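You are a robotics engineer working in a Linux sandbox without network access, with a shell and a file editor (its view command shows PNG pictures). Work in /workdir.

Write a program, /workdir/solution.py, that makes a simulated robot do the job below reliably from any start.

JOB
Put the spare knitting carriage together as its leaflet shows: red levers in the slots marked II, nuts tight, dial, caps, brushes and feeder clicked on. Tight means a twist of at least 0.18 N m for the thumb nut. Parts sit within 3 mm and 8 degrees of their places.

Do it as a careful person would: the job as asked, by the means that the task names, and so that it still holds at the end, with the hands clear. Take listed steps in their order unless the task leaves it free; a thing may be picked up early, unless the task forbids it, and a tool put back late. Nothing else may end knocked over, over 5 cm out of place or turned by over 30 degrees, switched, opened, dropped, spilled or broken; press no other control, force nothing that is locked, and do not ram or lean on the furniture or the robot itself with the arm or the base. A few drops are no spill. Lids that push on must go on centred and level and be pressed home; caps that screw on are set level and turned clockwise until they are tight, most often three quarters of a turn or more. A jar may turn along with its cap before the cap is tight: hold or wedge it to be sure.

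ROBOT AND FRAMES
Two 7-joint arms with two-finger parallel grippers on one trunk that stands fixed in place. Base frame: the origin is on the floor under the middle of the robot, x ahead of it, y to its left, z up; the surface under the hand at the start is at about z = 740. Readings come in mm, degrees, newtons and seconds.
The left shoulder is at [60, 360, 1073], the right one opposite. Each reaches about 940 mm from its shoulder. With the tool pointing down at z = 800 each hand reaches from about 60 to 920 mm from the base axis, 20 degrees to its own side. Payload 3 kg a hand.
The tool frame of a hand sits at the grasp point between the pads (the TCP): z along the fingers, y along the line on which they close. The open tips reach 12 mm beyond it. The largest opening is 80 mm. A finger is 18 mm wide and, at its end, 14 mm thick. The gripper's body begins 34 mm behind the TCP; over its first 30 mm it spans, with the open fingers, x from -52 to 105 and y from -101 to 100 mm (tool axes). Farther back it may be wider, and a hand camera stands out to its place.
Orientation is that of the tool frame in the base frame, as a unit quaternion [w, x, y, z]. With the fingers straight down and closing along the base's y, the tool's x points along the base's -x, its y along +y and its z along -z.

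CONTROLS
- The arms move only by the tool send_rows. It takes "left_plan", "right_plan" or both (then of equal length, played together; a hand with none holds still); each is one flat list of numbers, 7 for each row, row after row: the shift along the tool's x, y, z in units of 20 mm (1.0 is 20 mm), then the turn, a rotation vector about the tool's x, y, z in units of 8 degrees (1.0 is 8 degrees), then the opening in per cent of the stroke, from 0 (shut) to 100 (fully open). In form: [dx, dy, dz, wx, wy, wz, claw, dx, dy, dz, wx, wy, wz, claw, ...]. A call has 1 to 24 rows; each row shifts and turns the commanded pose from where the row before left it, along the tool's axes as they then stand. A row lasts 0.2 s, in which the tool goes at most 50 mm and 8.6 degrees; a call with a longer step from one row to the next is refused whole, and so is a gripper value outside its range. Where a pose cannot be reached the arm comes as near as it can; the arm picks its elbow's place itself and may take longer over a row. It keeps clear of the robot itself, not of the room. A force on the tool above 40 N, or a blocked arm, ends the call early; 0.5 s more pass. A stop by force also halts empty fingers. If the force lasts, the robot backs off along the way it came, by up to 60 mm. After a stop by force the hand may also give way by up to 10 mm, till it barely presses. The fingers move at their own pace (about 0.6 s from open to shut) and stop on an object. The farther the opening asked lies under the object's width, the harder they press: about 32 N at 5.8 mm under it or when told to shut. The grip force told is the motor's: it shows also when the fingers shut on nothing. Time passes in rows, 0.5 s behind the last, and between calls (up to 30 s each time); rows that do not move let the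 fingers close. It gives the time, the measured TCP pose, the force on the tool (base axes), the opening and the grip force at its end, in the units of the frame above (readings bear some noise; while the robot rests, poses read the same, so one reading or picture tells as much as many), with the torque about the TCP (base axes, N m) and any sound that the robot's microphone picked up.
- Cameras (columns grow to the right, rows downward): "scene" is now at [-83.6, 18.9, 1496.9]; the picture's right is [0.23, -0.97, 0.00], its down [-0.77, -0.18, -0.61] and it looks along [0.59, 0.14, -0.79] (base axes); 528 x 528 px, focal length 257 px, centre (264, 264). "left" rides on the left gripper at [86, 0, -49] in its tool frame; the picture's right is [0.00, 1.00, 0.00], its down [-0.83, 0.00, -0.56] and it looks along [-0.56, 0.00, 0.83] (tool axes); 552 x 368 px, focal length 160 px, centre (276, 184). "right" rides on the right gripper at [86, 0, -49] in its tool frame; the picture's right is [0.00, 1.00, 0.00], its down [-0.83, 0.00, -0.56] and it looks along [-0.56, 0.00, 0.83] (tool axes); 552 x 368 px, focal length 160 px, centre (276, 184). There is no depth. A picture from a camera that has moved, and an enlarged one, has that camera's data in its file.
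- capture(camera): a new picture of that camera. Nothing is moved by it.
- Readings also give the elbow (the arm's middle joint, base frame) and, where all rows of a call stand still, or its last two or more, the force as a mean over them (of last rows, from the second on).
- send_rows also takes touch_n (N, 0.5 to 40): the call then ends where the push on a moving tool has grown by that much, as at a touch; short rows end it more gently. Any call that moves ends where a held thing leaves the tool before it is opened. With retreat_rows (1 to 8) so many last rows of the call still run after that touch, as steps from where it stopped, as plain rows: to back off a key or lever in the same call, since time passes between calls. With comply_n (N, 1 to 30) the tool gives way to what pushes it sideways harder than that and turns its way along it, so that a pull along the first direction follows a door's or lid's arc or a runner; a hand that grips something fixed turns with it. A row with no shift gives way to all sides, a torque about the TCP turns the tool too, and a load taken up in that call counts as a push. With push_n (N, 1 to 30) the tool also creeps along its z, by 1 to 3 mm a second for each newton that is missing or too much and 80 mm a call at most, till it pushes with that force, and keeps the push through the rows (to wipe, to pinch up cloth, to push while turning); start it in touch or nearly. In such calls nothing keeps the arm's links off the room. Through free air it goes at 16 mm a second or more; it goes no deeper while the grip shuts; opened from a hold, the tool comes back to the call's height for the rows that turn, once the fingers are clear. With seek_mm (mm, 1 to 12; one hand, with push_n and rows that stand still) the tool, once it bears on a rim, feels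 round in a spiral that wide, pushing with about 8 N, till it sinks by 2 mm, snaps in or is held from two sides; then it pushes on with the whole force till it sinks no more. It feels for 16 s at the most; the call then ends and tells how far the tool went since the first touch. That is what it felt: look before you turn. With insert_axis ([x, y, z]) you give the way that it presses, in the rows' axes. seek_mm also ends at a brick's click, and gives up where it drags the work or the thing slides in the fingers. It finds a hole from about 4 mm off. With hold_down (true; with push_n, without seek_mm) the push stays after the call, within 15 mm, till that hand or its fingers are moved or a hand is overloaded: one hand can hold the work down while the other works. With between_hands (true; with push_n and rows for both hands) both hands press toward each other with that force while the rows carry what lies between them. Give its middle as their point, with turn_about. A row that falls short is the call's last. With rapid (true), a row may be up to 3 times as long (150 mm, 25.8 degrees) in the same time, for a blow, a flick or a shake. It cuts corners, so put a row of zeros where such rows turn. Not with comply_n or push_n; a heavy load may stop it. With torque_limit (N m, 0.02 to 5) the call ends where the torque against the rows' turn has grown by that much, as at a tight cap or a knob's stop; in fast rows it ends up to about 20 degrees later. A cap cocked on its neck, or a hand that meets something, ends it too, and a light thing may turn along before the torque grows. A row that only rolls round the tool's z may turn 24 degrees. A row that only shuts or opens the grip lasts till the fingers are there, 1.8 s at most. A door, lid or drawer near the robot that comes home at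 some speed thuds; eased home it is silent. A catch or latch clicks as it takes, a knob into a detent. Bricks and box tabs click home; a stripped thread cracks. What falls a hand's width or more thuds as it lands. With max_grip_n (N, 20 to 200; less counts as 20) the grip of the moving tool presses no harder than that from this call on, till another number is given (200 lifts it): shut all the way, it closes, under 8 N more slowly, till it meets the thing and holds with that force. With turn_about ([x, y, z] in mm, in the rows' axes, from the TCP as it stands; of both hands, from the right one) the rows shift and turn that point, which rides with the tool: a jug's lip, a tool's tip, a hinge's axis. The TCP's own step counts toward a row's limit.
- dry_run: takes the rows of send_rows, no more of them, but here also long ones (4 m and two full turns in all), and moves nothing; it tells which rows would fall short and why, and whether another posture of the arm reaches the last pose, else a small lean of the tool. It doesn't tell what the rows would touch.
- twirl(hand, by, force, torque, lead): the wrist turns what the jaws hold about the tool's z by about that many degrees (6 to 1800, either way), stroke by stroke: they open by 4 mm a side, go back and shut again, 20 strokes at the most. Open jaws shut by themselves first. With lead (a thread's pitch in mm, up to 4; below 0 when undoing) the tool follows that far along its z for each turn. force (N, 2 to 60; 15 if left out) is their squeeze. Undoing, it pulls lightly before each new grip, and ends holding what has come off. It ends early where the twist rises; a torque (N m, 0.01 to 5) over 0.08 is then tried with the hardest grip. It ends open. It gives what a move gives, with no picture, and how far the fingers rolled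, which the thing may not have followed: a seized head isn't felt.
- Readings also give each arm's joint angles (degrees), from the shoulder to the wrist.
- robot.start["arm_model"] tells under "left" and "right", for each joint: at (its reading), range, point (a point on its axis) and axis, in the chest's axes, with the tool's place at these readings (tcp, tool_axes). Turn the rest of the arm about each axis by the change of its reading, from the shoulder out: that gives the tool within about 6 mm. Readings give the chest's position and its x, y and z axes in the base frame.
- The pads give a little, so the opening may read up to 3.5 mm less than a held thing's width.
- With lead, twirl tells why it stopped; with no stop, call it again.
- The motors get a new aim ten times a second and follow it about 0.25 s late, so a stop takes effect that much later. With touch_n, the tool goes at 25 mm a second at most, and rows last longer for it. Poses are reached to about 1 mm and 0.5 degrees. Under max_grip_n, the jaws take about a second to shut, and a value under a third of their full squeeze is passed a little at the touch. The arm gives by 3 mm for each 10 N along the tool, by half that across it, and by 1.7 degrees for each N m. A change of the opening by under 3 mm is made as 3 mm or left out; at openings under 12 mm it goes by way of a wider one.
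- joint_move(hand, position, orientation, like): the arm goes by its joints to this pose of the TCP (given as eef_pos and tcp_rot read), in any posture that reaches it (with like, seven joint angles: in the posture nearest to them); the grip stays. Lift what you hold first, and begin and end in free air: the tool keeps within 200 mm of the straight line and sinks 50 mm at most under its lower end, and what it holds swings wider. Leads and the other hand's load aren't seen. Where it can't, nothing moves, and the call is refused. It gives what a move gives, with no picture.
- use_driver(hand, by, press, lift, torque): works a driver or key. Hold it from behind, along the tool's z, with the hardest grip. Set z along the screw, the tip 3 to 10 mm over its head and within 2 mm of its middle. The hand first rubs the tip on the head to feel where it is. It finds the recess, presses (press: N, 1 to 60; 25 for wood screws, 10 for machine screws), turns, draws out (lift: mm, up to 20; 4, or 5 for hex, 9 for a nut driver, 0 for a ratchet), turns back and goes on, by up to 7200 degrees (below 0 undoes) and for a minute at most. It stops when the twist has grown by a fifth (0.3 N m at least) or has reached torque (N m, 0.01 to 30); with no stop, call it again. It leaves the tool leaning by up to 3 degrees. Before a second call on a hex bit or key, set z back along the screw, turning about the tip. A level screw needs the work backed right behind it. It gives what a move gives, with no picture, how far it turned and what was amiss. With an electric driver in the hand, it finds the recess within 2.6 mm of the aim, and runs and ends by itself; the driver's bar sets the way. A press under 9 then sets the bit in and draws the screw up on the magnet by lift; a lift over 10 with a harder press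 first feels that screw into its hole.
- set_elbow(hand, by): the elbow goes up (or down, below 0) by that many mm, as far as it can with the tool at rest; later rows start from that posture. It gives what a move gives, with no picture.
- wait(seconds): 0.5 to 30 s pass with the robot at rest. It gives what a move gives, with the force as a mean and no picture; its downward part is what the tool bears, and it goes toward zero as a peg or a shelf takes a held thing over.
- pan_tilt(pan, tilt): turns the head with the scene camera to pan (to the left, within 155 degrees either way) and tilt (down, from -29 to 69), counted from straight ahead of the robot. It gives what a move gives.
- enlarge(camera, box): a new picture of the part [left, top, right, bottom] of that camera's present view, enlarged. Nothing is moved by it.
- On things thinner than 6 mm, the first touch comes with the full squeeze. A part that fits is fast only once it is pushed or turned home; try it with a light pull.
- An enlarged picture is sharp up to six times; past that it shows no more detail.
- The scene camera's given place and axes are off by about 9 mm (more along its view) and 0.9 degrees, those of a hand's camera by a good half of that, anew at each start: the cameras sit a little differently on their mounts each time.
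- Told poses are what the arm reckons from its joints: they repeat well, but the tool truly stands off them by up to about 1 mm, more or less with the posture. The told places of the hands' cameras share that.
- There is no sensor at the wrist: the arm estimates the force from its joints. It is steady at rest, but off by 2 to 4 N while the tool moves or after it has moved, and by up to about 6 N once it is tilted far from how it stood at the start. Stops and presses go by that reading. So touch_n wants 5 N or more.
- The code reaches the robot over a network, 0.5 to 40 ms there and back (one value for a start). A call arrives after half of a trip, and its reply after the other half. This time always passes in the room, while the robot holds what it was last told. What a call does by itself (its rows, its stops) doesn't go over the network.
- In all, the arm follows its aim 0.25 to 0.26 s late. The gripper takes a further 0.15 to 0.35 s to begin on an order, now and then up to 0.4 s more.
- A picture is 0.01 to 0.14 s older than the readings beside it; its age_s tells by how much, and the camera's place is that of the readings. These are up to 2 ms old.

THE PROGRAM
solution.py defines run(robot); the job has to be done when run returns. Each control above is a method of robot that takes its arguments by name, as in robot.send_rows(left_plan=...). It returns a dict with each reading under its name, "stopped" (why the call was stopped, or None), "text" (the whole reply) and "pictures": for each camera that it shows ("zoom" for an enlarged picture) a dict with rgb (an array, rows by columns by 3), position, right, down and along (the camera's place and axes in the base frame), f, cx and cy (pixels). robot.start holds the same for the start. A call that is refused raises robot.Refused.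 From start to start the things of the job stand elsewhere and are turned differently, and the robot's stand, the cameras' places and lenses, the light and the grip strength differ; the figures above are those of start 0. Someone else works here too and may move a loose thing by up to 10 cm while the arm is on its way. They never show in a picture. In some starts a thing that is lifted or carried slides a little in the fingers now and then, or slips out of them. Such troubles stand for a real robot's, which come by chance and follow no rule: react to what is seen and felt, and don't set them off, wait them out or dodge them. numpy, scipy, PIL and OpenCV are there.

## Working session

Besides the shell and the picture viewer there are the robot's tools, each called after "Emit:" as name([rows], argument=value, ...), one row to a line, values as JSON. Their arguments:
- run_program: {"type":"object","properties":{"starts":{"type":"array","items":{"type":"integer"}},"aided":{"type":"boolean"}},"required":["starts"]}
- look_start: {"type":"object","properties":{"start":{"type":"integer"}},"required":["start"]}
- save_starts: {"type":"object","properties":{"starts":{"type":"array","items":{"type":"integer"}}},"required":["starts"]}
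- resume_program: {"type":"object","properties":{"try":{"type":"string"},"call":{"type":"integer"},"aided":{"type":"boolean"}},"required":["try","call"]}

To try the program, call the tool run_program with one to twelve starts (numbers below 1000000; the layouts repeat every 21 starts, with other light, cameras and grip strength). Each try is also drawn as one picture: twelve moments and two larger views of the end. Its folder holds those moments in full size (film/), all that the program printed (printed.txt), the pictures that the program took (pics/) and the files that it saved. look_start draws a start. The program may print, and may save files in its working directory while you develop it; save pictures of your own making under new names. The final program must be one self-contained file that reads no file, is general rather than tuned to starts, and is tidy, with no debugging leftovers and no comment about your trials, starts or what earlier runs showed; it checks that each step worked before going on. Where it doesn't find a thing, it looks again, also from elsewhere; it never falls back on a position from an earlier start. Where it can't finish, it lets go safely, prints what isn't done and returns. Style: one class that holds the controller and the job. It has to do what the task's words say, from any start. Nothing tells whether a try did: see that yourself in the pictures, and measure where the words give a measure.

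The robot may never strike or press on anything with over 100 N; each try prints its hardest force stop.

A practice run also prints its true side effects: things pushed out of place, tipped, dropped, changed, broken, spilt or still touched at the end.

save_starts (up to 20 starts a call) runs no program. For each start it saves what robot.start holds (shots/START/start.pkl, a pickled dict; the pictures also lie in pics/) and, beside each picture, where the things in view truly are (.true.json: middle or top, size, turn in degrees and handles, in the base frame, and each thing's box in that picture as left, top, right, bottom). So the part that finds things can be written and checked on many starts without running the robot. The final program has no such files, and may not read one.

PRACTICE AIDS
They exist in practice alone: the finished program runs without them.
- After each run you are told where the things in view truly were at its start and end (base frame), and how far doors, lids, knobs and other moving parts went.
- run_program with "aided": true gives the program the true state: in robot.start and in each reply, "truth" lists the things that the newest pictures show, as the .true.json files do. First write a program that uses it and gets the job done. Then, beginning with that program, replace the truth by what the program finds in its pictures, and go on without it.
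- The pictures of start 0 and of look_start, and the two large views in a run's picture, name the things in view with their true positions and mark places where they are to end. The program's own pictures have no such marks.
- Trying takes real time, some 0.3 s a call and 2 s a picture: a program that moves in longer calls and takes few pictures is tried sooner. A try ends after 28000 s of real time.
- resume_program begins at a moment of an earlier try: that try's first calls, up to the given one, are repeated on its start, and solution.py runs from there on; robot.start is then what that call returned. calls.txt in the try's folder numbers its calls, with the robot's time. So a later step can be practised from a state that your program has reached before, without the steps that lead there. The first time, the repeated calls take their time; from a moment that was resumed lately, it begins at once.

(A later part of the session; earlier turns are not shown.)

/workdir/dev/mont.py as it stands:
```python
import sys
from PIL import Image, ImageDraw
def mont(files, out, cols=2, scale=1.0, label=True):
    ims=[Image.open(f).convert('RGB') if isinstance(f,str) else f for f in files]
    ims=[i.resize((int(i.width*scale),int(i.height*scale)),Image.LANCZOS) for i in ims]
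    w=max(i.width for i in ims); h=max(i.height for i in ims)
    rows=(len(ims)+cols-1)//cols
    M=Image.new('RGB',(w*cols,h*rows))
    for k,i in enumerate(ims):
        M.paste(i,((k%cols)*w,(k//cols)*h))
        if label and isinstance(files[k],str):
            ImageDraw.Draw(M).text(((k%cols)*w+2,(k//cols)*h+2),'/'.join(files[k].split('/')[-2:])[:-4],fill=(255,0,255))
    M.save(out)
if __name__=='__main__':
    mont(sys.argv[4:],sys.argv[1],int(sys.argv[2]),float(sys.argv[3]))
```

```bash
cd /workdir; sed -n 301,620p src/e_job.py; cat src/z_dev.py; cat dev/build.py
```

```text
        change = flat(*T[:2, 3], 0, yaw_of(T) - yaw_of(goal)) @ pose((*-goal[:2, 3], 0))
        self.base = change @ self.base
        for thing in self.fitted:
            thing['pose'] = change @ thing['pose']
        return change @ goal

    def check_pin(self, hand, goal, pin, load):
        """Takes a close look at the pin that a part is to go over, and gives the goal anew."""
        view = self.photograph(hand, apply(goal, pin['a']), 8, [load])
        T, share = self.refine([view], pin, goal, (1, 1, 0.05, 0.05, 0.05, 0.05), (1.4, 0.9, 0.6, 0.5), 100)
        note('pin', T[:3, 3] - goal[:3, 3], 'share', share)  #DEV
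        return between(goal, T, 0.8) if share > 0.6 else goal

    def engage(self, plan, step, seek):
        """Lowers the held thing into its guides, feeling round for them by seek mm if need be. True if it went in."""
        thing, hand, entry = plan['thing'], plan['hand'], step['entry']
        self.travel(hand, lifted(plan['goal'] @ inv(thing['held']), entry + 12 + KINDS[thing['kind']]['sag']))
        self.check_hold(hand, thing)
        thing['pose'] = self.tcp(hand) @ thing['held']
        plan['goal'] = self.check_carriage(hand, plan['goal'], thing)
        goal = self.check_pin(hand, plan['goal'], step['pin'], thing) if step['pin'] else plan['goal']
        seat = goal @ inv(thing['held'])
        if self.fits(hand, seat, plan['width'] + RELEASE - 2, self.surroundings(thing), -1) == np.inf:
            raise Trouble(f"the {thing['kind']} sits badly in the fingers")

        def went_in():
            note('down', self.tcp(hand)[:3, 3] - seat[:3, 3], 'F', self.now[hand + '_contact_force'], 'w', self.width(hand), brief(self.now))  #DEV
            x, y, z = (self.tcp(hand) - seat)[:3, 3]
            return np.hypot(x, y) < 3.5 and z < (3.5 if step['how'] == 'click' else 1.8)

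        if not self.move(hand, [lifted(seat, entry + 18), lifted(seat, entry + 4)], 5, touch_n=12):
            # The joints lag a little behind their aim; the last stretch allows for that.
            lag = 0.6 * (self.tcp(hand) - seat)[:2, 3] + 0.4 * unit((seat[:3, 3] - shoulder(hand))[:2])
            self.move(hand, [pose((*-lag, z)) @ seat for z in (entry + 1.5, -1.5)], 2, touch_n=9)
        if seek and not went_in() and self.tcp(hand)[2, 3] < seat[2, 3] + entry + 3:
            self.send(hand, self.still(hand, 10), push_n=10, seek_mm=seek)
        if went_in():
            if step['how'] != 'click':
                return True
            for force in (24, 32):
                if 'snap' not in self.heard:
                    self.move(hand, [lifted(self.aim[hand], seat[2, 3] - self.aim[hand][2, 3] - 14)], 1.5, touch_n=force)
                    went_in()  #DEV
        if step['how'] == 'click' and 'snap' in self.heard:
            return True
        self.move(hand, [lifted(self.aim[hand], entry + 8)], 4)
        return False

    def push_sinker_back(self, hand):
        """Takes the held sinker plate to the rear of its play, where its flange is clear of the nuts."""
        self.move(hand, [pose(apply(self.base, (2.5, 0, 0.5)) - self.base[:3, 3]) @ self.tcp(hand)], 1)
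        note('pushed', self.now[hand + '_contact_force'])  #DEV

    def insert(self, plan, step):
        """Fits the held thing, lets go of it and looks at how it sits."""
        thing, hand, self.heard = plan['thing'], plan['hand'], ''
        with self.trying(hand, plan['goal'] @ plan['hold']):
            if not any(self.engage(plan, step, seek) for seek in (0, 3, 5)):
                raise Trouble(f"the {thing['kind']} did not go into its place")
        if thing['kind'] == 'sinker plate':
            self.push_sinker_back(hand)
        self.let_go(plan['width'] + RELEASE)
        goal = plan['goal']
        view = self.photograph(hand, cloud_of(dict(thing, pose=goal)), 8, self.fitted)
        T, share = self.refine([view], KINDS[thing['kind']]['shape'], goal, (2, 2, 0.05, 0.05, 0.05, 2), (2.5, 1.5, 1, 0.7))
        note('seated', (T - goal)[:2, 3], turn_of(inv(goal) @ T)[2], 'share', share, 'score', self.score([view], thing['kind'], T)[0])  #DEV
        seen = share > 0.5 and misplacement(thing['kind'], T, goal) < 0.6
        thing.update(pose=between(goal, T, 0.7 * seen), step=step, doubtful=not seen and step['how'] != 'click')
        self.loose = without(self.loose, thing)
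        self.fitted.append(thing)

    # ------------------------------------------------------------ the nuts

    def reach_for_nut(self, nut):
        """Takes open fingers down round a nut. Gives the hand and the angle through which it is free to turn."""
        axis, grids, options = np.array([*nut['pose'][:2, 3], self.base[2, 3] + NUT_TIPS + 12]), self.surroundings(nut), []
        for hand in HANDS:
            yaws = middle_yaw(hand, axis) + np.arange(-150, 151, 5)
            for free, run in itertools.groupby(
                    yaws, lambda yaw: self.fits(hand, hand_pose(axis, yaw), NUT_CLEAR, grids, 0.3) < np.inf):
                run = list(run)
                if free:
                    options.append((hand, min(np.ptp(run) - 16, 138), np.mean(run)))
        hand, span, yaw = max(options, key=lambda option: option[1] + 40 * (option[0] == 'left'), default=(None, 0, 0))
        if span < 40:
            raise Trouble('there is no room to turn a nut')
        start = hand_pose(axis, yaw + span / 2)
        note('stroke', hand, span, 'from', yaw + span / 2)  #DEV
        self.use(hand)
        self.claw[hand] = NUT_CLEAR
        self.travel(hand, lifted(start, 40))
        if self.move(hand, [lifted(start, 24), start], 3, touch_n=9):
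            self.rise(hand, 45)
            self.measure_nut(hand, nut)
            raise Trouble('the fingers met a nut')
        return hand, span

    def turn_nut(self, hand, span, turns, opening):
        """Turns a nut stroke by stroke with the fingers at this opening; clockwise, if the turns are positive."""
        start, count = self.aim[hand], int(np.ceil(abs(turns) * 360 / span))
        angle = abs(turns) * 360 / count
        forth, back = (opening, NUT_CLEAR) if turns > 0 else (NUT_CLEAR, opening)
        for _ in range(count):
            if self.send(hand, rolls(angle, forth) + rolls(-angle, back) + rolls(0, NUT_CLEAR) * (turns < 0)):
                note('stroke stopped', brief(self.now))  #DEV
                self.set_claw(hand, NUT_CLEAR)
                self.move(hand, [start])

    def measure_nut(self, hand, nut):
        """Looks at a nut from above it, and gives how far it stands over its seat."""
        seat = lifted(self.place_of(nut['step']), -THREAD)
        seat[:3, :3] = nut['pose'][:3, :3]
        view = self.photograph(hand, cloud_of(nut), 10, without(self.fitted, nut))
        found = [self.refine([view], KINDS['nut']['shape'], lifted(seat, z), (0.7, 0.7, 1.5, 0.05, 0.05, 0.05),
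                             (1.5, 1, 0.7)) for z in (0, THREAD / 2, THREAD)]
        nut['pose'] = max(found, key=lambda option: option[1])[0]
        note('nut at', nut['pose'][:3, 3] - seat[:3, 3], [(T[2, 3] - seat[2, 3], share) for T, share in found])  #DEV
        return nut['pose'][2, 3] - seat[2, 3]

    def run_down(self, nut):
        """Turns a nut down to just over its seat. If it is caught on the sinker plate's flange, it is eased back."""
        hand, span = self.reach_for_nut(nut)
        self.turn_nut(hand, span, THREAD - 0.7, NUT_LIGHT)
        self.rise(hand, 55)
        nut['down'] = self.measure_nut(hand, nut) < THREAD / 2
        if not nut['down']:
            nut['caught'] = True
            raise Trouble('a nut did not run down')

    def free_nut(self, nut):
        """Eases a nut off the sinker plate's flange, and pushes the plate back."""
        hand, span = self.reach_for_nut(nut)
        self.turn_nut(hand, span, -0.7, 0)
        self.rise(hand, 55)
        nut['caught'] = False
        plate = next(thing for thing in self.fitted if thing['kind'] == 'sinker plate')
        for plan in itertools.islice(self.pick_ups(plate, self.surroundings(plate), False), 1):
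            hand, at = plan['hand'], plan['start'] @ plan['hold']
            self.use(hand)
            self.claw[hand] = plan['opening']
            self.travel(hand, lifted(at, 40))
            if not self.move(hand, [lifted(at, 24), lifted(at, 1)], 3, touch_n=9):
                self.set_claw(hand, 0)
                self.push_sinker_back(hand)
                self.set_claw(hand, plan['opening'])
            self.rise(hand, 55)

    def twist_reached(self, hand, span):
        """Makes one slow stroke with the full grip, and gives the twist that the nut has taken."""
        def readings(count, opening):
            for _ in range(count):
                self.send(hand, rolls(span / 24, opening)[1:])
                yield self.now[hand + '_wrist_torque'][2]

        start, idle = self.aim[hand], list(readings(5, NUT_CLEAR))
        self.set_claw(hand, 0)
        twists = list(readings(19, 0))
        note('twist', np.mean(sorted(twists)[-3:]) - np.mean(idle), 'idle', idle, twists, 'F', self.now[hand + '_contact_force'], self.now[hand + '_grip_force'], self.heard)  #DEV
        self.set_claw(hand, NUT_CLEAR)
        self.move(hand, [start])
        return np.mean(sorted(twists)[-3:]) - np.mean(idle)

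    def tighten(self, nut):
        """Turns a nut on till two strokes in a row show that it is tight, and looks that it is down on its seat."""
        hand, span = self.reach_for_nut(nut)
        tight = False
        for turns in (0.7, 0.5, 1, 1.5):
            self.turn_nut(hand, span, turns, NUT_LIGHT)
            tight = all(self.twist_reached(hand, span) > TIGHT for _ in range(2))
            if tight:
                break
        self.rise(hand, 55)
        nut['down'] = self.measure_nut(hand, nut) < THREAD / 2
        nut['tight'], nut['caught'] = tight and nut['down'], not nut['down']
        if not nut['tight']:
            raise Trouble('a nut did not get tight')

    # ------------------------------------------------------------ the job

    def push(self, plan):
        """Pushes a thing, if its pose is from a close look; in either case it has to be looked for afterwards."""
        thing, hand, (start, end) = plan['thing'], plan['hand'], plan['push']
        thing['astray'] = True
        note('PUSH', thing['kind'], hand, 'located', thing.get('located'), 'cost', plan['cost'], start[:3, 3], end[:3, 3], 'up', thing['pose'][:3, 2])  #DEV
        if not thing.pop('located', False):
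            return
        self.use(hand)
        self.claw[hand] = 0
        self.shunned.append((hand, start))
        self.travel(hand, lifted(start, 40))
        if not self.move(hand, [lifted(start, 24), start], 3, touch_n=9):
            self.move(hand, [end], 2, touch_n=9)
            note('pushed to', self.tcp(hand)[:3, 3], brief(self.now))  #DEV
            self.move(hand, [between(self.aim[hand], start, 0.15)], 2)
        self.rise(hand, 50)
        self.doubt_neighbours(thing)

    def carry_out(self, plan, step=None):
        if 'push' in plan:
            return self.push(plan)
        note('MOVE', len(self.fitted), plan['thing']['kind'], 'fetch' if plan['fetching'] else 'fit', plan['hand'], 'cost', plan['cost'], np.array(plan['angles']), 'from', plan['start'][:3, 3], 'to', plan['goal'][:3, 3], 'tilts', tilt_of(plan['start']), tilt_of(plan['goal']))  #DEV
        if not self.grasp(plan):
            return
        if plan['fetching']:
            self.put_down(plan)
        else:
            self.insert(plan, step)

    def fit(self, step):
        """Makes the next move toward fitting a step's part."""
        if not any(thing['kind'] == step['kind'] for thing in self.loose):
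            self.find(step['kind'])
        plan = min((self.plan_with_neighbours(thing, self.place_of(step))
                    for thing in self.loose if thing['kind'] == step['kind']), key=cost_of)
        if not plan:
            for thing in self.loose:
                thing['astray'] = thing['kind'] == step['kind']
            raise Trouble(f"the fingers cannot get at the {step['kind']}")
        self.carry_out(plan, step)

    def clear_away(self, thing):
        plan = self.plan_with_neighbours(thing, None)
        thing['in the way'] = bool(plan)
        if plan:
            self.carry_out(plan)

    def check_fitted(self, thing):
        """Takes a second look at a fitted part, and counts it as loose again if it is found out of its place."""
        place = thing['pose']
        if self.locate(thing, (0, 80, -80)) and misplacement(thing['kind'], thing['pose'], place) > 1.2:
            note('TROUBLE misplaced', thing['kind'], (thing['pose'] - place)[:3, 3], tilt_of(thing['pose']))  #DEV
            self.fitted = without(self.fitted, thing)
            self.loose.append({'kind': thing['kind'], 'pose': thing['pose'], 'in the way': True})
        thing.update(pose=place, doubtful=False)

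    def doubt_neighbours(self, thing):
        """Notes which of the parts that only lie in their places a thing may have hit."""
        for k, other in enumerate(self.fitted):
            near = np.linalg.norm((middle_of(other) - middle_of(thing))[:2]) < 40 + KINDS[thing['kind']]['size'] / 2
            if near and other['step']['entry'] < 5 and not any(overlap(other, later) for later in self.fitted[k + 1:]):
                other['doubtful'] = True

    def after_knock(self):
        thing = self.carrying['thing']
        thing['pose'] = self.tcp(self.carrying['hand']) @ thing['held']
        self.doubt_neighbours(thing)

    def after_drop(self):
        self.after_knock()
        plan, self.carrying = self.carrying, None
        plan['thing']['astray'] = True
        self.rise(plan['hand'], 45)

    def tasks(self):
        """Yields what remains to be done, in order, as words with a method and its subject."""
        if self.carrying:
            yield f"put down the {self.carrying['thing']['kind']}", self.put_down, self.carrying
        for flag, words, method, things in (('astray', 'find', self.search, self.loose),
                                            ('in the way', 'clear away', self.clear_away, self.loose),
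                                            ('doubtful', 'check', self.check_fitted, self.fitted)):
            yield from ((f"{words} the {thing['kind']}", method, thing) for thing in things if thing.get(flag))
        nuts = []
        for step in self.steps:
            thing = next((thing for thing in self.fitted if thing['step'] is step), {})
            if not thing:
                yield f"fit a {step['kind']}", self.fit, step
            if step['how'] == 'screw':
                nuts.append(thing)
                if not thing.get('down'):
                    yield 'run a nut down', self.free_nut if thing.get('caught') else self.run_down, thing
                if len(nuts) == 2:
                    yield from (('tighten a nut', self.tighten, nut) for nut in nuts if not nut.get('tight'))

    def assemble(self):
        """Takes up task after task. One that goes wrong is taken up again, as long as the job gets on."""
        efforts = collections.Counter()
        while task := next(self.tasks(), None):
            checkpoint(self)  #DEV
            words, method, subject = task
            efforts[len(self.fitted)] += 1
            if efforts[len(self.fitted)] > PATIENCE:
                raise Trouble(f'there seems to be no way to {words}')
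            try:
                method(subject)
            except Dropped as dropped:
                note('DROPPED', dropped, self.tcp(self.carrying['hand'])[:3, 3])  #DEV
                self.after_drop()
            except (Trouble, self.robot.Refused) as trouble:
                note('TROUBLE', words, '-', trouble)  #DEV
                if self.carrying:
                    self.after_knock()

    def clear_hands(self):
        """Sets down whatever is still held, and takes both hands away from the work."""
        failures = Trouble, Dropped, self.robot.Refused
        if self.carrying:
            with contextlib.suppress(*failures):
                self.put_down(self.carrying)
        for hand in HANDS:
            with contextlib.suppress(*failures):
                if self.leaflet is not None:
                    self.park(hand)

    def run(self):
        try:
            self.survey()
            note('base', self.base[:3, 3], yaw_of(self.base), 'leaflet', (inv(self.base) @ self.leaflet)[:3, 3], yaw_of(self.leaflet))  #DEV
            note('stock', len(self.loose), ' '.join(f"{t['kind']}({t['pose'][0, 3]:.0f},{t['pose'][1, 3]:.0f})" for t in self.loose))  #DEV
            self.mark_the_rear()
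            self.assemble()
        except (Trouble, self.robot.Refused) as trouble:
            print(f'Giving up: {trouble}.')
        finally:
            self.clear_hands()
        undone = [words for words, _, _ in self.tasks()]
        print('Not done: ' + ', '.join(undone) + '.' if undone else 'The carriage is put together.')


def run(robot):
    Job(robot).run()


# ================================================================ development only
import pickle, time, traceback
_STATE = dict(n=0, k=0, t=0.0, log=[], save=True)


def note(*items):
    def text(v):
        if isinstance(v, (float, np.floating)):
            return f'{v:.2f}'
        if isinstance(v, (np.ndarray, list, tuple)):
            return '[' + ' '.join(text(u) for u in v) + ']'
        return str(v)
    line = ' '.join([f"{_STATE['n']:3d} {_STATE['t']:4.0f}s"] + [text(v) for v in items])
    if _STATE['save']:
        with open('notes.txt', 'a') as f:
            f.write(line + '\n')
    if not _STATE['save'] or str(items[0]).split()[0] in ('DROPPED', 'TROUBLE', 'ALL', 'EXCEPTION', 'REFUSED'):
        print(line[:60] + line[60:][-200:], flush=True)


def sounds(reply):
    return ' | '.join(l for l in reply['text'].split('\n') if not l.startswith(('t:', 'left_', 'right_', 'chest', 'head', 'stopped', 'left joints', 'right joints')))[:300]


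def brief(reply):
    text = reply['stopped'] or ''
    return ('touch' if 'as much as was asked' in text else text[text.find(':') + 1:][:70]) + ' ' + sounds(reply)


class Recorder:
    def __init__(self, robot):
        self._robot, self.start, self.Refused = robot, robot.start, robot.Refused
        self._file = open('log.pkl', 'wb') if _STATE['save'] else None
        self._dump(('start', {}, robot.start))

    def _dump(self, item):
        if self._file:
            name, args, reply = item
            if isinstance(reply, dict):
                reply = dict(reply, pictures={c: dict(p, rgb=cv2.imencode('.png', np.asarray(p['rgb'], np.uint8))[1]) for c, p in reply.get('pictures', {}).items()})
            pickle.dump((name, args, reply), self._file)
            self._file.flush()

    def __getattr__(self, name):
        def call(**args):
            _STATE['n'] += 1
            try:
                reply = getattr(self._robot, name)(**args)
            except self.Refused as e:
                self._dump((name, args, str(e)))
                note('REFUSED', name, e)
                raise
            _STATE['t'] = reply.get('t', _STATE['t'])
            self._dump((name, args, reply))
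            return reply
        return call


_fit_edges, _make_view = fit_edges, make_view


def make_view(*args, **kw):
    return dict(_make_view(*args, **kw), n=_STATE['n'])


def fit_edges(views, shape, poses_of, sigma, reaches, count=250, first=None):
    x, shares = _fit_edges(views, shape, poses_of, sigma, reaches, count, first)
    for view, T, share in zip(views, poses_of(x), shares):
        if 'overlay' not in view:
            view['overlay'] = np.clip(view['rgb'], 0, 255).astype(np.uint8)[..., ::-1].copy()
        im = view['overlay'] if view['rgb'].shape[0] > 400 else view['overlay'].copy()
        m = match_edges(view, shape, T, 0.6, count)
        for uv, found, s, scale in zip(m['uv'], m['found'], m['strength'], m['scale']):
            good = s > 0.012 and np.linalg.norm(uv - found) / scale < 2.2 * np.hypot(0.12, 0.4 / scale)
            cv2.circle(im, tuple(((uv - 0.5) * 8).astype(int).tolist()), 7, (0, 255, 0) if good else (255, 0, 255), -1, cv2.LINE_AA, 3)
        cv2.imwrite(f"{_STATE.get('dir', '.')}/f{view['n']:03d}.jpg", im, [cv2.IMWRITE_JPEG_QUALITY, 88])
    return x, shares


def inject(job, hand, path, load):
    pass


def checkpoint(job):
    if time.time() - _STATE.setdefault('began', time.time()) > _STATE.get('limit', 3600):
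        raise SystemExit('dev time limit')
    if _STATE['save'] and _STATE.get('saved') != _STATE['n']:
        _STATE['saved'] = _STATE['n']
        state = {k: v for k, v in vars(job).items() if k not in ('robot', 'survey', 'mark_the_rear')}
        state['now'] = {k: v for k, v in job.now.items() if k not in ('pictures', 'arm_model')}
        state['lens'] = {h: dict(v, rgb=np.zeros(v['rgb'].shape[:2] + (0,))) for h, v in job.lens.items()}
        pickle.dump(state, open(f"state{_STATE['n']:03d}.pkl", 'wb'))


RESUME = None


def run(robot):
    t0 = time.time()
    if RESUME:
        job = Job.__new__(Job)
        vars(job).update(pickle.loads(bytes.fromhex(RESUME[1])), robot=Recorder(robot))
        _STATE['n'] = RESUME[0]
    else:
        job = Job(Recorder(robot))
    try:
        if RESUME:
            job.survey = job.mark_the_rear = lambda: None
        job.run()
    except (Exception, SystemExit):
        note('EXCEPTION', traceback.format_exc()[-700:])
    note('END real', time.time() - t0, 'cpu', time.process_time())
    return job
import glob, sys, re
final = len(sys.argv) > 1 and sys.argv[1] == 'final'
src = ''.join(open(f).read() for f in sorted(glob.glob('/workdir/src/[a-y]_*.py')))
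if final:
    src = ''.join(l for l in src.splitlines(True) if not l.rstrip().endswith('#DEV'))
    src = re.sub(r'\n\n\n(?=[ ])', '\n\n', src)
else:
    src += open('/workdir/src/z_dev.py').read()
    for extra in sys.argv[2:]:
        if extra.endswith('.pkl'): src += f"\nRESUME = ({int(re.findall(r'state(\d+)', extra)[0])}, '{open(extra, 'rb').read().hex()}')\n"
        else: src += '\n\n' + open(extra).read()
compile(src, 'solution.py', 'exec')
open('/workdir/solution.py', 'w').write(src)
print(len(src.splitlines()), 'lines')
```

```bash
cd /workdir; for s in 7 23 30; do echo "=== $s"; grep -E "MOVE|INJECT|TROUBLE|LOCATED|PUSH|LOST|bad grasp|leads|END" runs/029_start$s/notes.txt | cut -c1-220 | tail -n 200 | awk '{a[NR]=$0} END{for(i=1;i<=NR;i++) if (a[i] ~ /LOST/ && !f) {f=i}; for(i=(f>14?f-14:1);i<=f+12&&i<=NR;i++) print a[i]; print a[NR]}'; done
```

```text
=== 7
152  305s leads stitch cam [[1.03 3.62 416.71 34.09 746.88] [0.75 11.04 415.63 38.70 763.18] [0.56 80.18 412.95 39.37 757.99] [0.29 60.10 414.97 36.97 754.13]]
155  317s leads stitch cam [[1.05 1.29 417.07 34.21 747.10]]
159  326s leads stitch cam [[1.03 1.36 417.20 34.11 747.12]]
159  326s LOCATED stitch cam 1.03 tilt 1.36 yaw -71.35 [417.37 34.17 747.20]
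159  326s MOVE 1 stitch cam fetch right cost 25.66 [0 0 8] from [417.37 34.17 739.70] to [470.00 45.00 739.70] tilts 0.00 0.00
175  359s MOVE 1 stitch cam fit left cost 9.86 [0 0 0] from [471.42 45.59 739.70] to [632.84 114.34 761.69] tilts 0.00 0.01
196  392s MOVE 2 raising cam fit left cost 13.66 [0 0 0] from [481.68 219.67 739.70] to [693.49 149.61 761.69] tilts 0.01 0.01
207  410s INJECT raising cam at [-17.45 12.76 94.00] pitch 17.10
218  420s leads raising cam [[0.61 77.96 548.82 113.76 763.87] [0.45 82.59 548.06 117.08 779.31] [0.42 8.26 573.89 108.80 765.75] [0.36 78.87 542.76 126.97 774.01]]
221  430s leads raising cam [[0.65 93.29 551.05 120.94 779.39]]
225  440s leads raising cam [[0.56 93.52 551.18 120.84 779.33]]
232  452s leads raising cam [[0.66 84.71 538.14 115.61 769.70] [0.65 92.87 566.21 133.62 782.79] [0.57 18.31 542.93 110.92 772.39] [0.34 12.23 522.89 127.86 767.51]]
236  462s leads raising cam [[0.57 84.15 539.23 116.06 773.54] [0.47 87.63 551.43 122.07 779.27]]
240  471s leads raising cam [[0.55 93.74 551.09 122.05 781.83] [0.44 87.35 544.78 118.72 778.81]]
240  471s LOST raising cam [661.94 157.53 844.26]
247  488s leads stitch cam [[1.05 3.94 633.41 186.12 767.60] [1.05 3.96 633.24 186.18 767.98]]
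251  501s leads stitch cam [[0.96 3.55 632.81 186.16 769.24] [0.95 1.48 632.76 186.29 769.22]]
256  514s leads stitch cam [[1.02 0.89 632.54 186.66 769.23] [0.99 1.52 632.64 186.56 769.14]]
256  514s LOCATED stitch cam 1.02 tilt 0.89 yaw -0.25 [632.54 186.66 769.23]
263  526s leads stitch cam [[1.01 0.37 632.57 114.74 770.00] [0.96 3.73 637.27 112.84 761.93] [0.65 2.96 632.10 114.81 768.61]]
267  540s leads stitch cam [[0.99 0.99 633.12 114.41 768.68] [0.98 1.07 633.14 114.39 768.64]]
272  554s leads stitch cam [[0.95 2.04 633.00 114.44 769.11] [0.95 1.71 633.06 114.41 768.99]]
272  554s LOCATED stitch cam 0.95 tilt 2.04 yaw -0.47 [633.00 114.44 769.11]
318  598s TROUBLE fit a raising cam - a raising cam was not found
366  639s TROUBLE fit a raising cam - a raising cam was not found
414  679s TROUBLE fit a raising cam - a raising cam was not found
462  719s TROUBLE fit a raising cam - a raising cam was not found
2001 2002s END real 2848.95 cpu 545.43
=== 23
1075 2057s leads sinker plate [[0.91 15.23 561.39 109.01 754.74] [0.43 178.07 736.32 112.43 785.14] [0.40 175.59 565.33 45.89 747.79]]
1078 2078s leads sinker plate [[0.92 15.43 561.40 108.92 755.08]]
1082 2087s leads sinker plate [[0.89 15.71 561.28 108.88 755.36]]
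1082 2087s LOCATED sinker plate 0.89 tilt 15.69 yaw 1.80 [561.28 108.88 754.37]
1082 2087s MOVE 14 sinker plate fit left cost 2.89 [0 0 0] from [575.59 109.31 751.12] to [618.49 101.31 761.42] tilts 15.69 0.01
1101 2131s MOVE 15 nut fit left cost 0.92 [0 0 0] from [558.63 -93.60 739.47] to [617.88 57.03 769.41] tilts 0.00 0.01
1143 2233s MOVE 16 nut fit left cost 0.80 [0 0 0] from [508.81 136.26 739.53] to [619.48 143.16 769.43] tilts 0.00 0.01
1155 2249s INJECT nut at [-105.06 40.76 74.17] pitch -20.65
1166 2257s leads nut [[0.48 22.94 669.96 213.68 755.43] [0.48 44.84 592.46 186.80 772.33] [0.37 100.74 694.48 248.12 762.95]]
1170 2269s leads nut [[0.50 42.66 665.60 213.63 756.44] [0.37 40.58 596.02 187.54 762.86]]
1174 2281s leads nut [[0.46 43.06 665.28 213.36 757.07]]
1181 2290s leads nut [[0.68 93.22 602.93 122.80 762.74] [0.54 100.17 664.17 205.31 805.02] [0.54 87.07 669.06 214.65 772.00] [0.46 29.36 600.46 187.97 772.92]]
1185 2305s leads nut [[0.65 89.73 608.79 127.60 776.35] [0.46 84.79 669.88 213.91 778.41]]
1188 2315s leads nut [[0.65 90.09 608.81 127.61 776.36]]
1188 2315s LOST nut [622.88 140.08 834.33]
1203 2338s leads nut [[0.86 36.91 718.14 -131.24 769.23] [0.53 106.26 748.37 -18.00 771.73] [0.52 57.36 654.29 -20.94 789.27] [0.08 73.67 701.66 -48.84 741.08]]
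1206 2350s leads nut [[0.54 35.92 717.79 -131.17 769.76]]
1210 2359s leads nut [[0.57 4.91 728.57 -130.90 751.19]]
1223 2378s leads nut [[0.86 37.13 719.00 -132.10 768.23] [0.62 74.61 697.17 -51.78 750.78] [0.51 64.69 655.28 -18.67 781.92] [0.50 70.41 740.99 -28.33 779.64]]
1226 2389s leads nut [[0.53 40.04 717.88 -131.80 770.25]]
1230 2398s leads nut [[0.50 42.32 725.72 -126.96 765.10]]
1246 2418s leads nut [[0.55 100.96 745.10 217.94 774.96] [0.49 98.63 659.58 216.78 780.17] [0.46 65.99 652.78 209.84 784.59] [0.36 109.75 699.74 254.09 749.35]]
1250 2430s leads nut [[0.38 86.67 661.05 206.39 776.70] [0.37 100.50 744.79 218.00 775.37]]
1258 2441s leads nut [[0.51 29.06 597.06 192.83 772.04] [0.51 90.76 663.26 212.11 790.86] [0.49 92.39 663.27 227.46 788.48] [0.13 49.63 703.93 254.05 742.96]]
1274 2481s leads nut [[0.86 36.54 718.50 -132.14 769.76] [0.57 109.60 740.67 -22.65 782.88] [0.56 93.83 662.90 -5.43 772.18] [0.56 84.21 701.74 -50.23 752.42]]
1277 2493s leads nut [[0.51 39.29 718.33 -132.39 769.64]]
1281 2501s leads nut [[0.57 1.24 728.39 -131.85 750.49]]
1680 3378s END real 4769.21 cpu 1401.25
=== 30
824 1417s leads sinker plate [[0.96 14.36 502.39 284.12 754.69] [0.57 9.59 580.14 244.58 755.89] [0.49 171.79 641.99 342.51 768.61] [0.15 171.70 505.28 342.12 746.82]]
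827 1435s leads sinker plate [[0.96 14.17 502.33 284.29 754.85]]
831 1444s leads sinker plate [[0.91 14.38 502.37 284.16 754.71]]
831 1444s LOCATED sinker plate 0.91 tilt 14.40 yaw -1.19 [502.37 284.16 754.55]
831 1444s MOVE 14 sinker plate fit left cost 3.60 [0 0 0] from [516.60 283.86 750.98] to [568.06 250.32 762.78] tilts 14.40 0.01
850 1480s MOVE 15 nut fit left cost 1.10 [0 0 0] from [695.00 445.00 740.76] to [568.95 207.26 770.78] tilts 0.00 0.01
891 1586s MOVE 16 nut fetch right cost 16.02 [0 0 0] from [771.13 -124.68 740.90] to [645.00 -5.00 740.76] tilts 0.00 0.00
903 1604s INJECT nut at [46.09 -297.25 41.36] pitch 20.20
914 1612s leads nut [[0.76 34.01 720.68 10.63 765.40] [0.66 12.76 652.46 -90.19 745.65] [0.52 33.84 651.43 92.33 752.53] [0.35 1.56 646.81 -119.67 751.54]]
920 1628s leads nut [[0.56 3.80 653.68 -90.78 742.88] [0.50 43.88 734.32 16.47 749.49]]
927 1642s leads nut [[0.56 3.88 653.62 -90.85 743.17] [0.55 36.13 734.21 14.57 750.43]]
934 1656s leads nut [[0.88 41.23 728.28 22.30 769.12] [0.87 42.59 729.29 24.84 770.40] [0.68 6.47 653.80 -90.04 745.54] [0.50 95.71 654.88 95.84 767.74]]
940 1672s leads nut [[0.69 4.28 735.44 21.52 751.75] [0.67 2.68 735.58 21.72 751.93]]
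944 1680s leads nut [[0.59 53.35 737.68 19.33 752.57] [0.45 4.31 736.51 19.94 746.48]]
944 1680s LOST nut [658.47 -20.43 799.13]
959 1711s leads nut [[0.85 34.28 614.33 -188.65 769.30] [0.75 32.83 726.41 5.88 759.85] [0.74 13.21 652.11 -90.81 746.83] [0 180.00 648.49 -122.97 750.76]]
963 1723s leads nut [[0.50 39.61 614.12 -188.46 770.04] [0.44 37.06 737.53 12.33 748.35]]
967 1735s leads nut [[0.54 41.11 615.53 -189.14 764.93]]
976 1748s leads nut [[0.66 94.69 633.79 367.38 785.35] [0.61 91.32 700.83 365.65 768.37] [0.42 5.95 685.51 336.88 804.14] [0.18 93.30 654.52 403.48 746.63]]
980 1762s leads nut [[0.50 93.28 633.59 366.40 777.30] [0.49 94.87 713.15 365.03 752.63]]
985 1774s leads nut [[0.46 61.48 713.95 362.74 756.48] [0.44 80.65 642.90 363.68 758.05]]
1001 1813s leads nut [[0.87 40.02 613.53 -188.66 769.53] [0.74 13.84 651.47 -90.68 747.26] [0.71 34.29 721.72 5.34 763.21] [0 180.00 649.23 -122.84 750.76]]
1005 1825s leads nut [[0.51 3.58 653.06 -90.17 744.12] [0.50 38.34 613.39 -188.45 769.99]]
1010 1836s leads nut [[0.54 2.21 653.21 -90.59 744.40] [0.45 2.24 621.02 -192.73 747.87]]
1019 1853s leads nut [[0.68 33.05 726.03 25.09 759.58] [0.58 64.15 647.87 104.51 757.15] [0.56 90.73 689.74 129.59 784.14] [0.56 102.99 608.90 138.07 782.58]]
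1023 1864s leads nut [[0.45 5.54 736.54 17.01 745.78] [0.21 61.53 653.90 101.65 745.57]]
1031 1874s leads nut [[0.82 35.57 733.70 38.37 769.55] [0.59 59.60 655.47 103.83 751.85] [0.52 28.35 622.59 145.71 780.64] [0.48 35.30 550.58 164.47 772.06]]
1869 3830s END real 5564.12 cpu 1788.28
```

```bash
cd /workdir; cat dev/t_state.py; cat /tmp/tb.py; cat dev/x_drop.py; cat dev/lib.py; cat dev/ed.py
```

```text
"""python3 dev/t_state.py RUN:N ...: what the planner would do in a saved state."""
import sys, pickle, glob, time; sys.path.insert(0,'/workdir/dev')
from replay import *
G=load(); globals().update(G)
for a in sys.argv[1:]:
    r,n=a.split(':')
    j=Job.__new__(Job); vars(j).update(pickle.load(open(f'/workdir/runs/{r}/state{int(n):03d}.pkl','rb')))
    def show(plan, step=None):
        t=plan['thing']; print('  ', t['kind'], 'tilt', round(tilt_of(t['pose'])), apply(inv(j.base), middle_of(t)).round(), plan['hand'], 'cost', round(plan['cost']), end=' ')
        if 'push' in plan: print('PUSH', unit((plan['push'][1]-plan['push'][0])[:3,3]), 'up', t['pose'][:3,2])
        else: print('fetch' if plan['fetching'] else 'fit', np.round(plan['angles']), 'to', plan['goal'][:3,3].round(), 'yaw change', round(wrap(yaw_of(plan['goal']@plan['hold'])-yaw_of(plan['start']@plan['hold']))))
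    j.carry_out=show
    words, method, subject = next(j.tasks()); print(a, words); t0=time.time()
    try: method(subject)
    except (Trouble, AttributeError) as e: print('  ', repr(e))
    print('   time', round(time.time()-t0,1))
import sys, pickle, glob, re; sys.path.insert(0,'/workdir/dev')
from replay import *
G=load(); globals().update(G)
def again(run, n):
    j=Job.__new__(Job); vars(j).update(pickle.load(open(f'{run}/state{n:03d}.pkl','rb')))
    j.robot=Fake(run); j.robot.k=n; G['_STATE']['n']=n
    j.robot=Recorder(j.robot)
    words, method, subject = next(j.tasks())
    print(run, n, words)
    try: method(subject)
    except SystemExit as e: print(e)
for a in sys.argv[1:]:
    r,n=a.split(':'); again('/workdir/runs/'+r,int(n))
_STATE['limit'] = 4500
_RNG = dict()


def inject(job, hand, path, load):
    """Practice only: lets the part go on its way, to try the recovery."""
    rng = _RNG.setdefault('rng', np.random.default_rng(int(abs(job.base[0, 3] * 1e4)) % 100000 + SEED))
    if not load or load.get('injected') or len(path) < 8 or rng.random() > CHANCE.get(load['kind'], 0.5):
        return
    load['injected'] = True
    k = max(3, int(len(path) * rng.uniform(0.55, 1.0)) - 3)
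    up, pitch = rng.uniform(5, 25), rng.uniform(-22, 22)
    big = KINDS[load['kind']]['size'] > 100
    bent = [lifted(T, up) @ pose(turn=(0, pitch * (0.3 if big else 1), 0)) for T in path[k:k + 5]]
    if not job.in_reach(hand, path[:k] + bent):
        return
    job.move(hand, path[:k:2] + [lifted(path[k], up), bent[0]], 25)
    note('INJECT', load['kind'], 'at', apply(inv(job.base), job.tcp(hand)[:3, 3]), 'pitch', pitch)
    job.claw[hand] = min(80, job.width(hand) + 10)
    job.send(hand, job.still(hand, 1) + job.rows(hand, bent[1:], 25))
    job.set_claw(hand, 0)
    raise Dropped('injected')


SEED, CHANCE = 0, {'cover': 0.3, 'ring': 0.3, 'sinker plate': 0.4}
import sys, json, glob, time, types, pickle
import numpy as np, cv2
np.set_printoptions(precision=2, suppress=True, linewidth=170)
_src=''.join(open(_f).read() for _f in sorted(glob.glob('/workdir/src/[a-y]_*.py'))); open('/tmp/all.py','w').write(_src)
exec(compile(_src,'/tmp/all.py','exec'))
def note(*a): print(*a)
def pic(fn):
    j=json.load(open(fn+'.json')); j['rgb']=cv2.imread(fn+'.png')[...,::-1].copy(); return j
def truth(n):
    out=[]
    for f in glob.glob(f'/workdir/shots/{n}/pics/*.true.json'):
        for t in json.load(open(f))['things']:
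            if not any(o['name']==t['name'] and np.linalg.norm(np.subtract(o['centre'],t['centre']))<3 for o in out): out.append(t)
    return out
def draw(im,view,shape,T,col=None,count=200,z=1):
    s=edge_samples(view,shape,T,count)
    for (u,v),sh in zip(s['uv'],s['shown']):
        if sh: cv2.circle(im,(int((u*z-.5)*8),int((v*z-.5)*8)),5,col or (0,255,0),-1,cv2.LINE_AA,3)
    return im
def img(view,z=1): return cv2.resize(np.clip(view['rgb'],0,255).astype(np.uint8),None,fx=z,fy=z)
def label(im,t,p=(3,12),col=(255,0,255)): cv2.putText(im,t,(int(p[0]),int(p[1])),0,.42,col,1,cv2.LINE_AA); return im
def sheet(ims,cols,fn='/tmp/m.png',scale=1):
    h=max(i.shape[0] for i in ims); w=max(i.shape[1] for i in ims); M=np.zeros((h*((len(ims)+cols-1)//cols),w*cols,3),np.uint8)
    for k,i in enumerate(ims): M[k//cols*h:k//cols*h+i.shape[0],k%cols*w:k%cols*w+i.shape[1]]=i
    if scale!=1: M=cv2.resize(M,None,fx=scale,fy=scale,interpolation=cv2.INTER_AREA)
    cv2.imwrite(fn,M[...,::-1])
def sub(fn, old, new):
    fn={'A':'a_geom','B':'b_vision','C':'c_things','D':'d_job','E':'e_job','Z':'z_dev'}[fn]; fn=f'/workdir/src/{fn}.py'
    s=open(fn).read(); assert s.count(old)==1, (fn, old[:70], s.count(old)); open(fn,'w').write(s.replace(old,new))
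```

```bash
cd /workdir; ls runs/029_start7/f2[12345]*.jpg | tr '\n' ' '; echo; ls runs/029_start23/f11[6-9]*.jpg | tr '\n' ' '; echo; ls runs/029_start30/f9[0-4]*.jpg | tr '\n' ' '; python3 dev/mont.py /tmp/m.png 3 0.9 runs/029_start7/f{221,225,236,240}.jpg runs/029_start23/f{1184,1188}.jpg runs/029_start30/f{911,919,926}.jpg
```

```text
runs/029_start7/f215.jpg runs/029_start7/f216.jpg runs/029_start7/f217.jpg runs/029_start7/f218.jpg runs/029_start7/f221.jpg runs/029_start7/f225.jpg runs/029_start7/f229.jpg runs/029_start7/f230.jpg runs/029_start7/f231.jpg runs/029_start7/f232.jpg runs/029_start7/f235.jpg runs/029_start7/f236.jpg runs/029_start7/f239.jpg runs/029_start7/f240.jpg runs/029_start7/f244.jpg runs/029_start7/f245.jpg runs/029_start7/f246.jpg runs/029_start7/f247.jpg runs/029_start7/f250.jpg runs/029_start7/f251.jpg runs/029_start7/f255.jpg runs/029_start7/f256.jpg 
runs/029_start23/f1163.jpg runs/029_start23/f1164.jpg runs/029_start23/f1165.jpg runs/029_start23/f1166.jpg runs/029_start23/f1169.jpg runs/029_start23/f1170.jpg runs/029_start23/f1174.jpg runs/029_start23/f1178.jpg runs/029_start23/f1179.jpg runs/029_start23/f1180.jpg runs/029_start23/f1181.jpg runs/029_start23/f1184.jpg runs/029_start23/f1185.jpg runs/029_start23/f1188.jpg runs/029_start23/f119.jpg runs/029_start23/f1191.jpg 
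runs/029_start30/f911.jpg runs/029_start30/f912.jpg runs/029_start30/f913.jpg runs/029_start30/f914.jpg runs/029_start30/f919.jpg runs/029_start30/f920.jpg runs/029_start30/f926.jpg runs/029_start30/f927.jpg runs/029_start30/f931.jpg runs/029_start30/f932.jpg runs/029_start30/f933.jpg runs/029_start30/f934.jpg runs/029_start30/f939.jpg runs/029_start30/f940.jpg runs/029_start30/f943.jpg runs/029_start30/f944.jpg runs/029_start30/f947.jpg 
```

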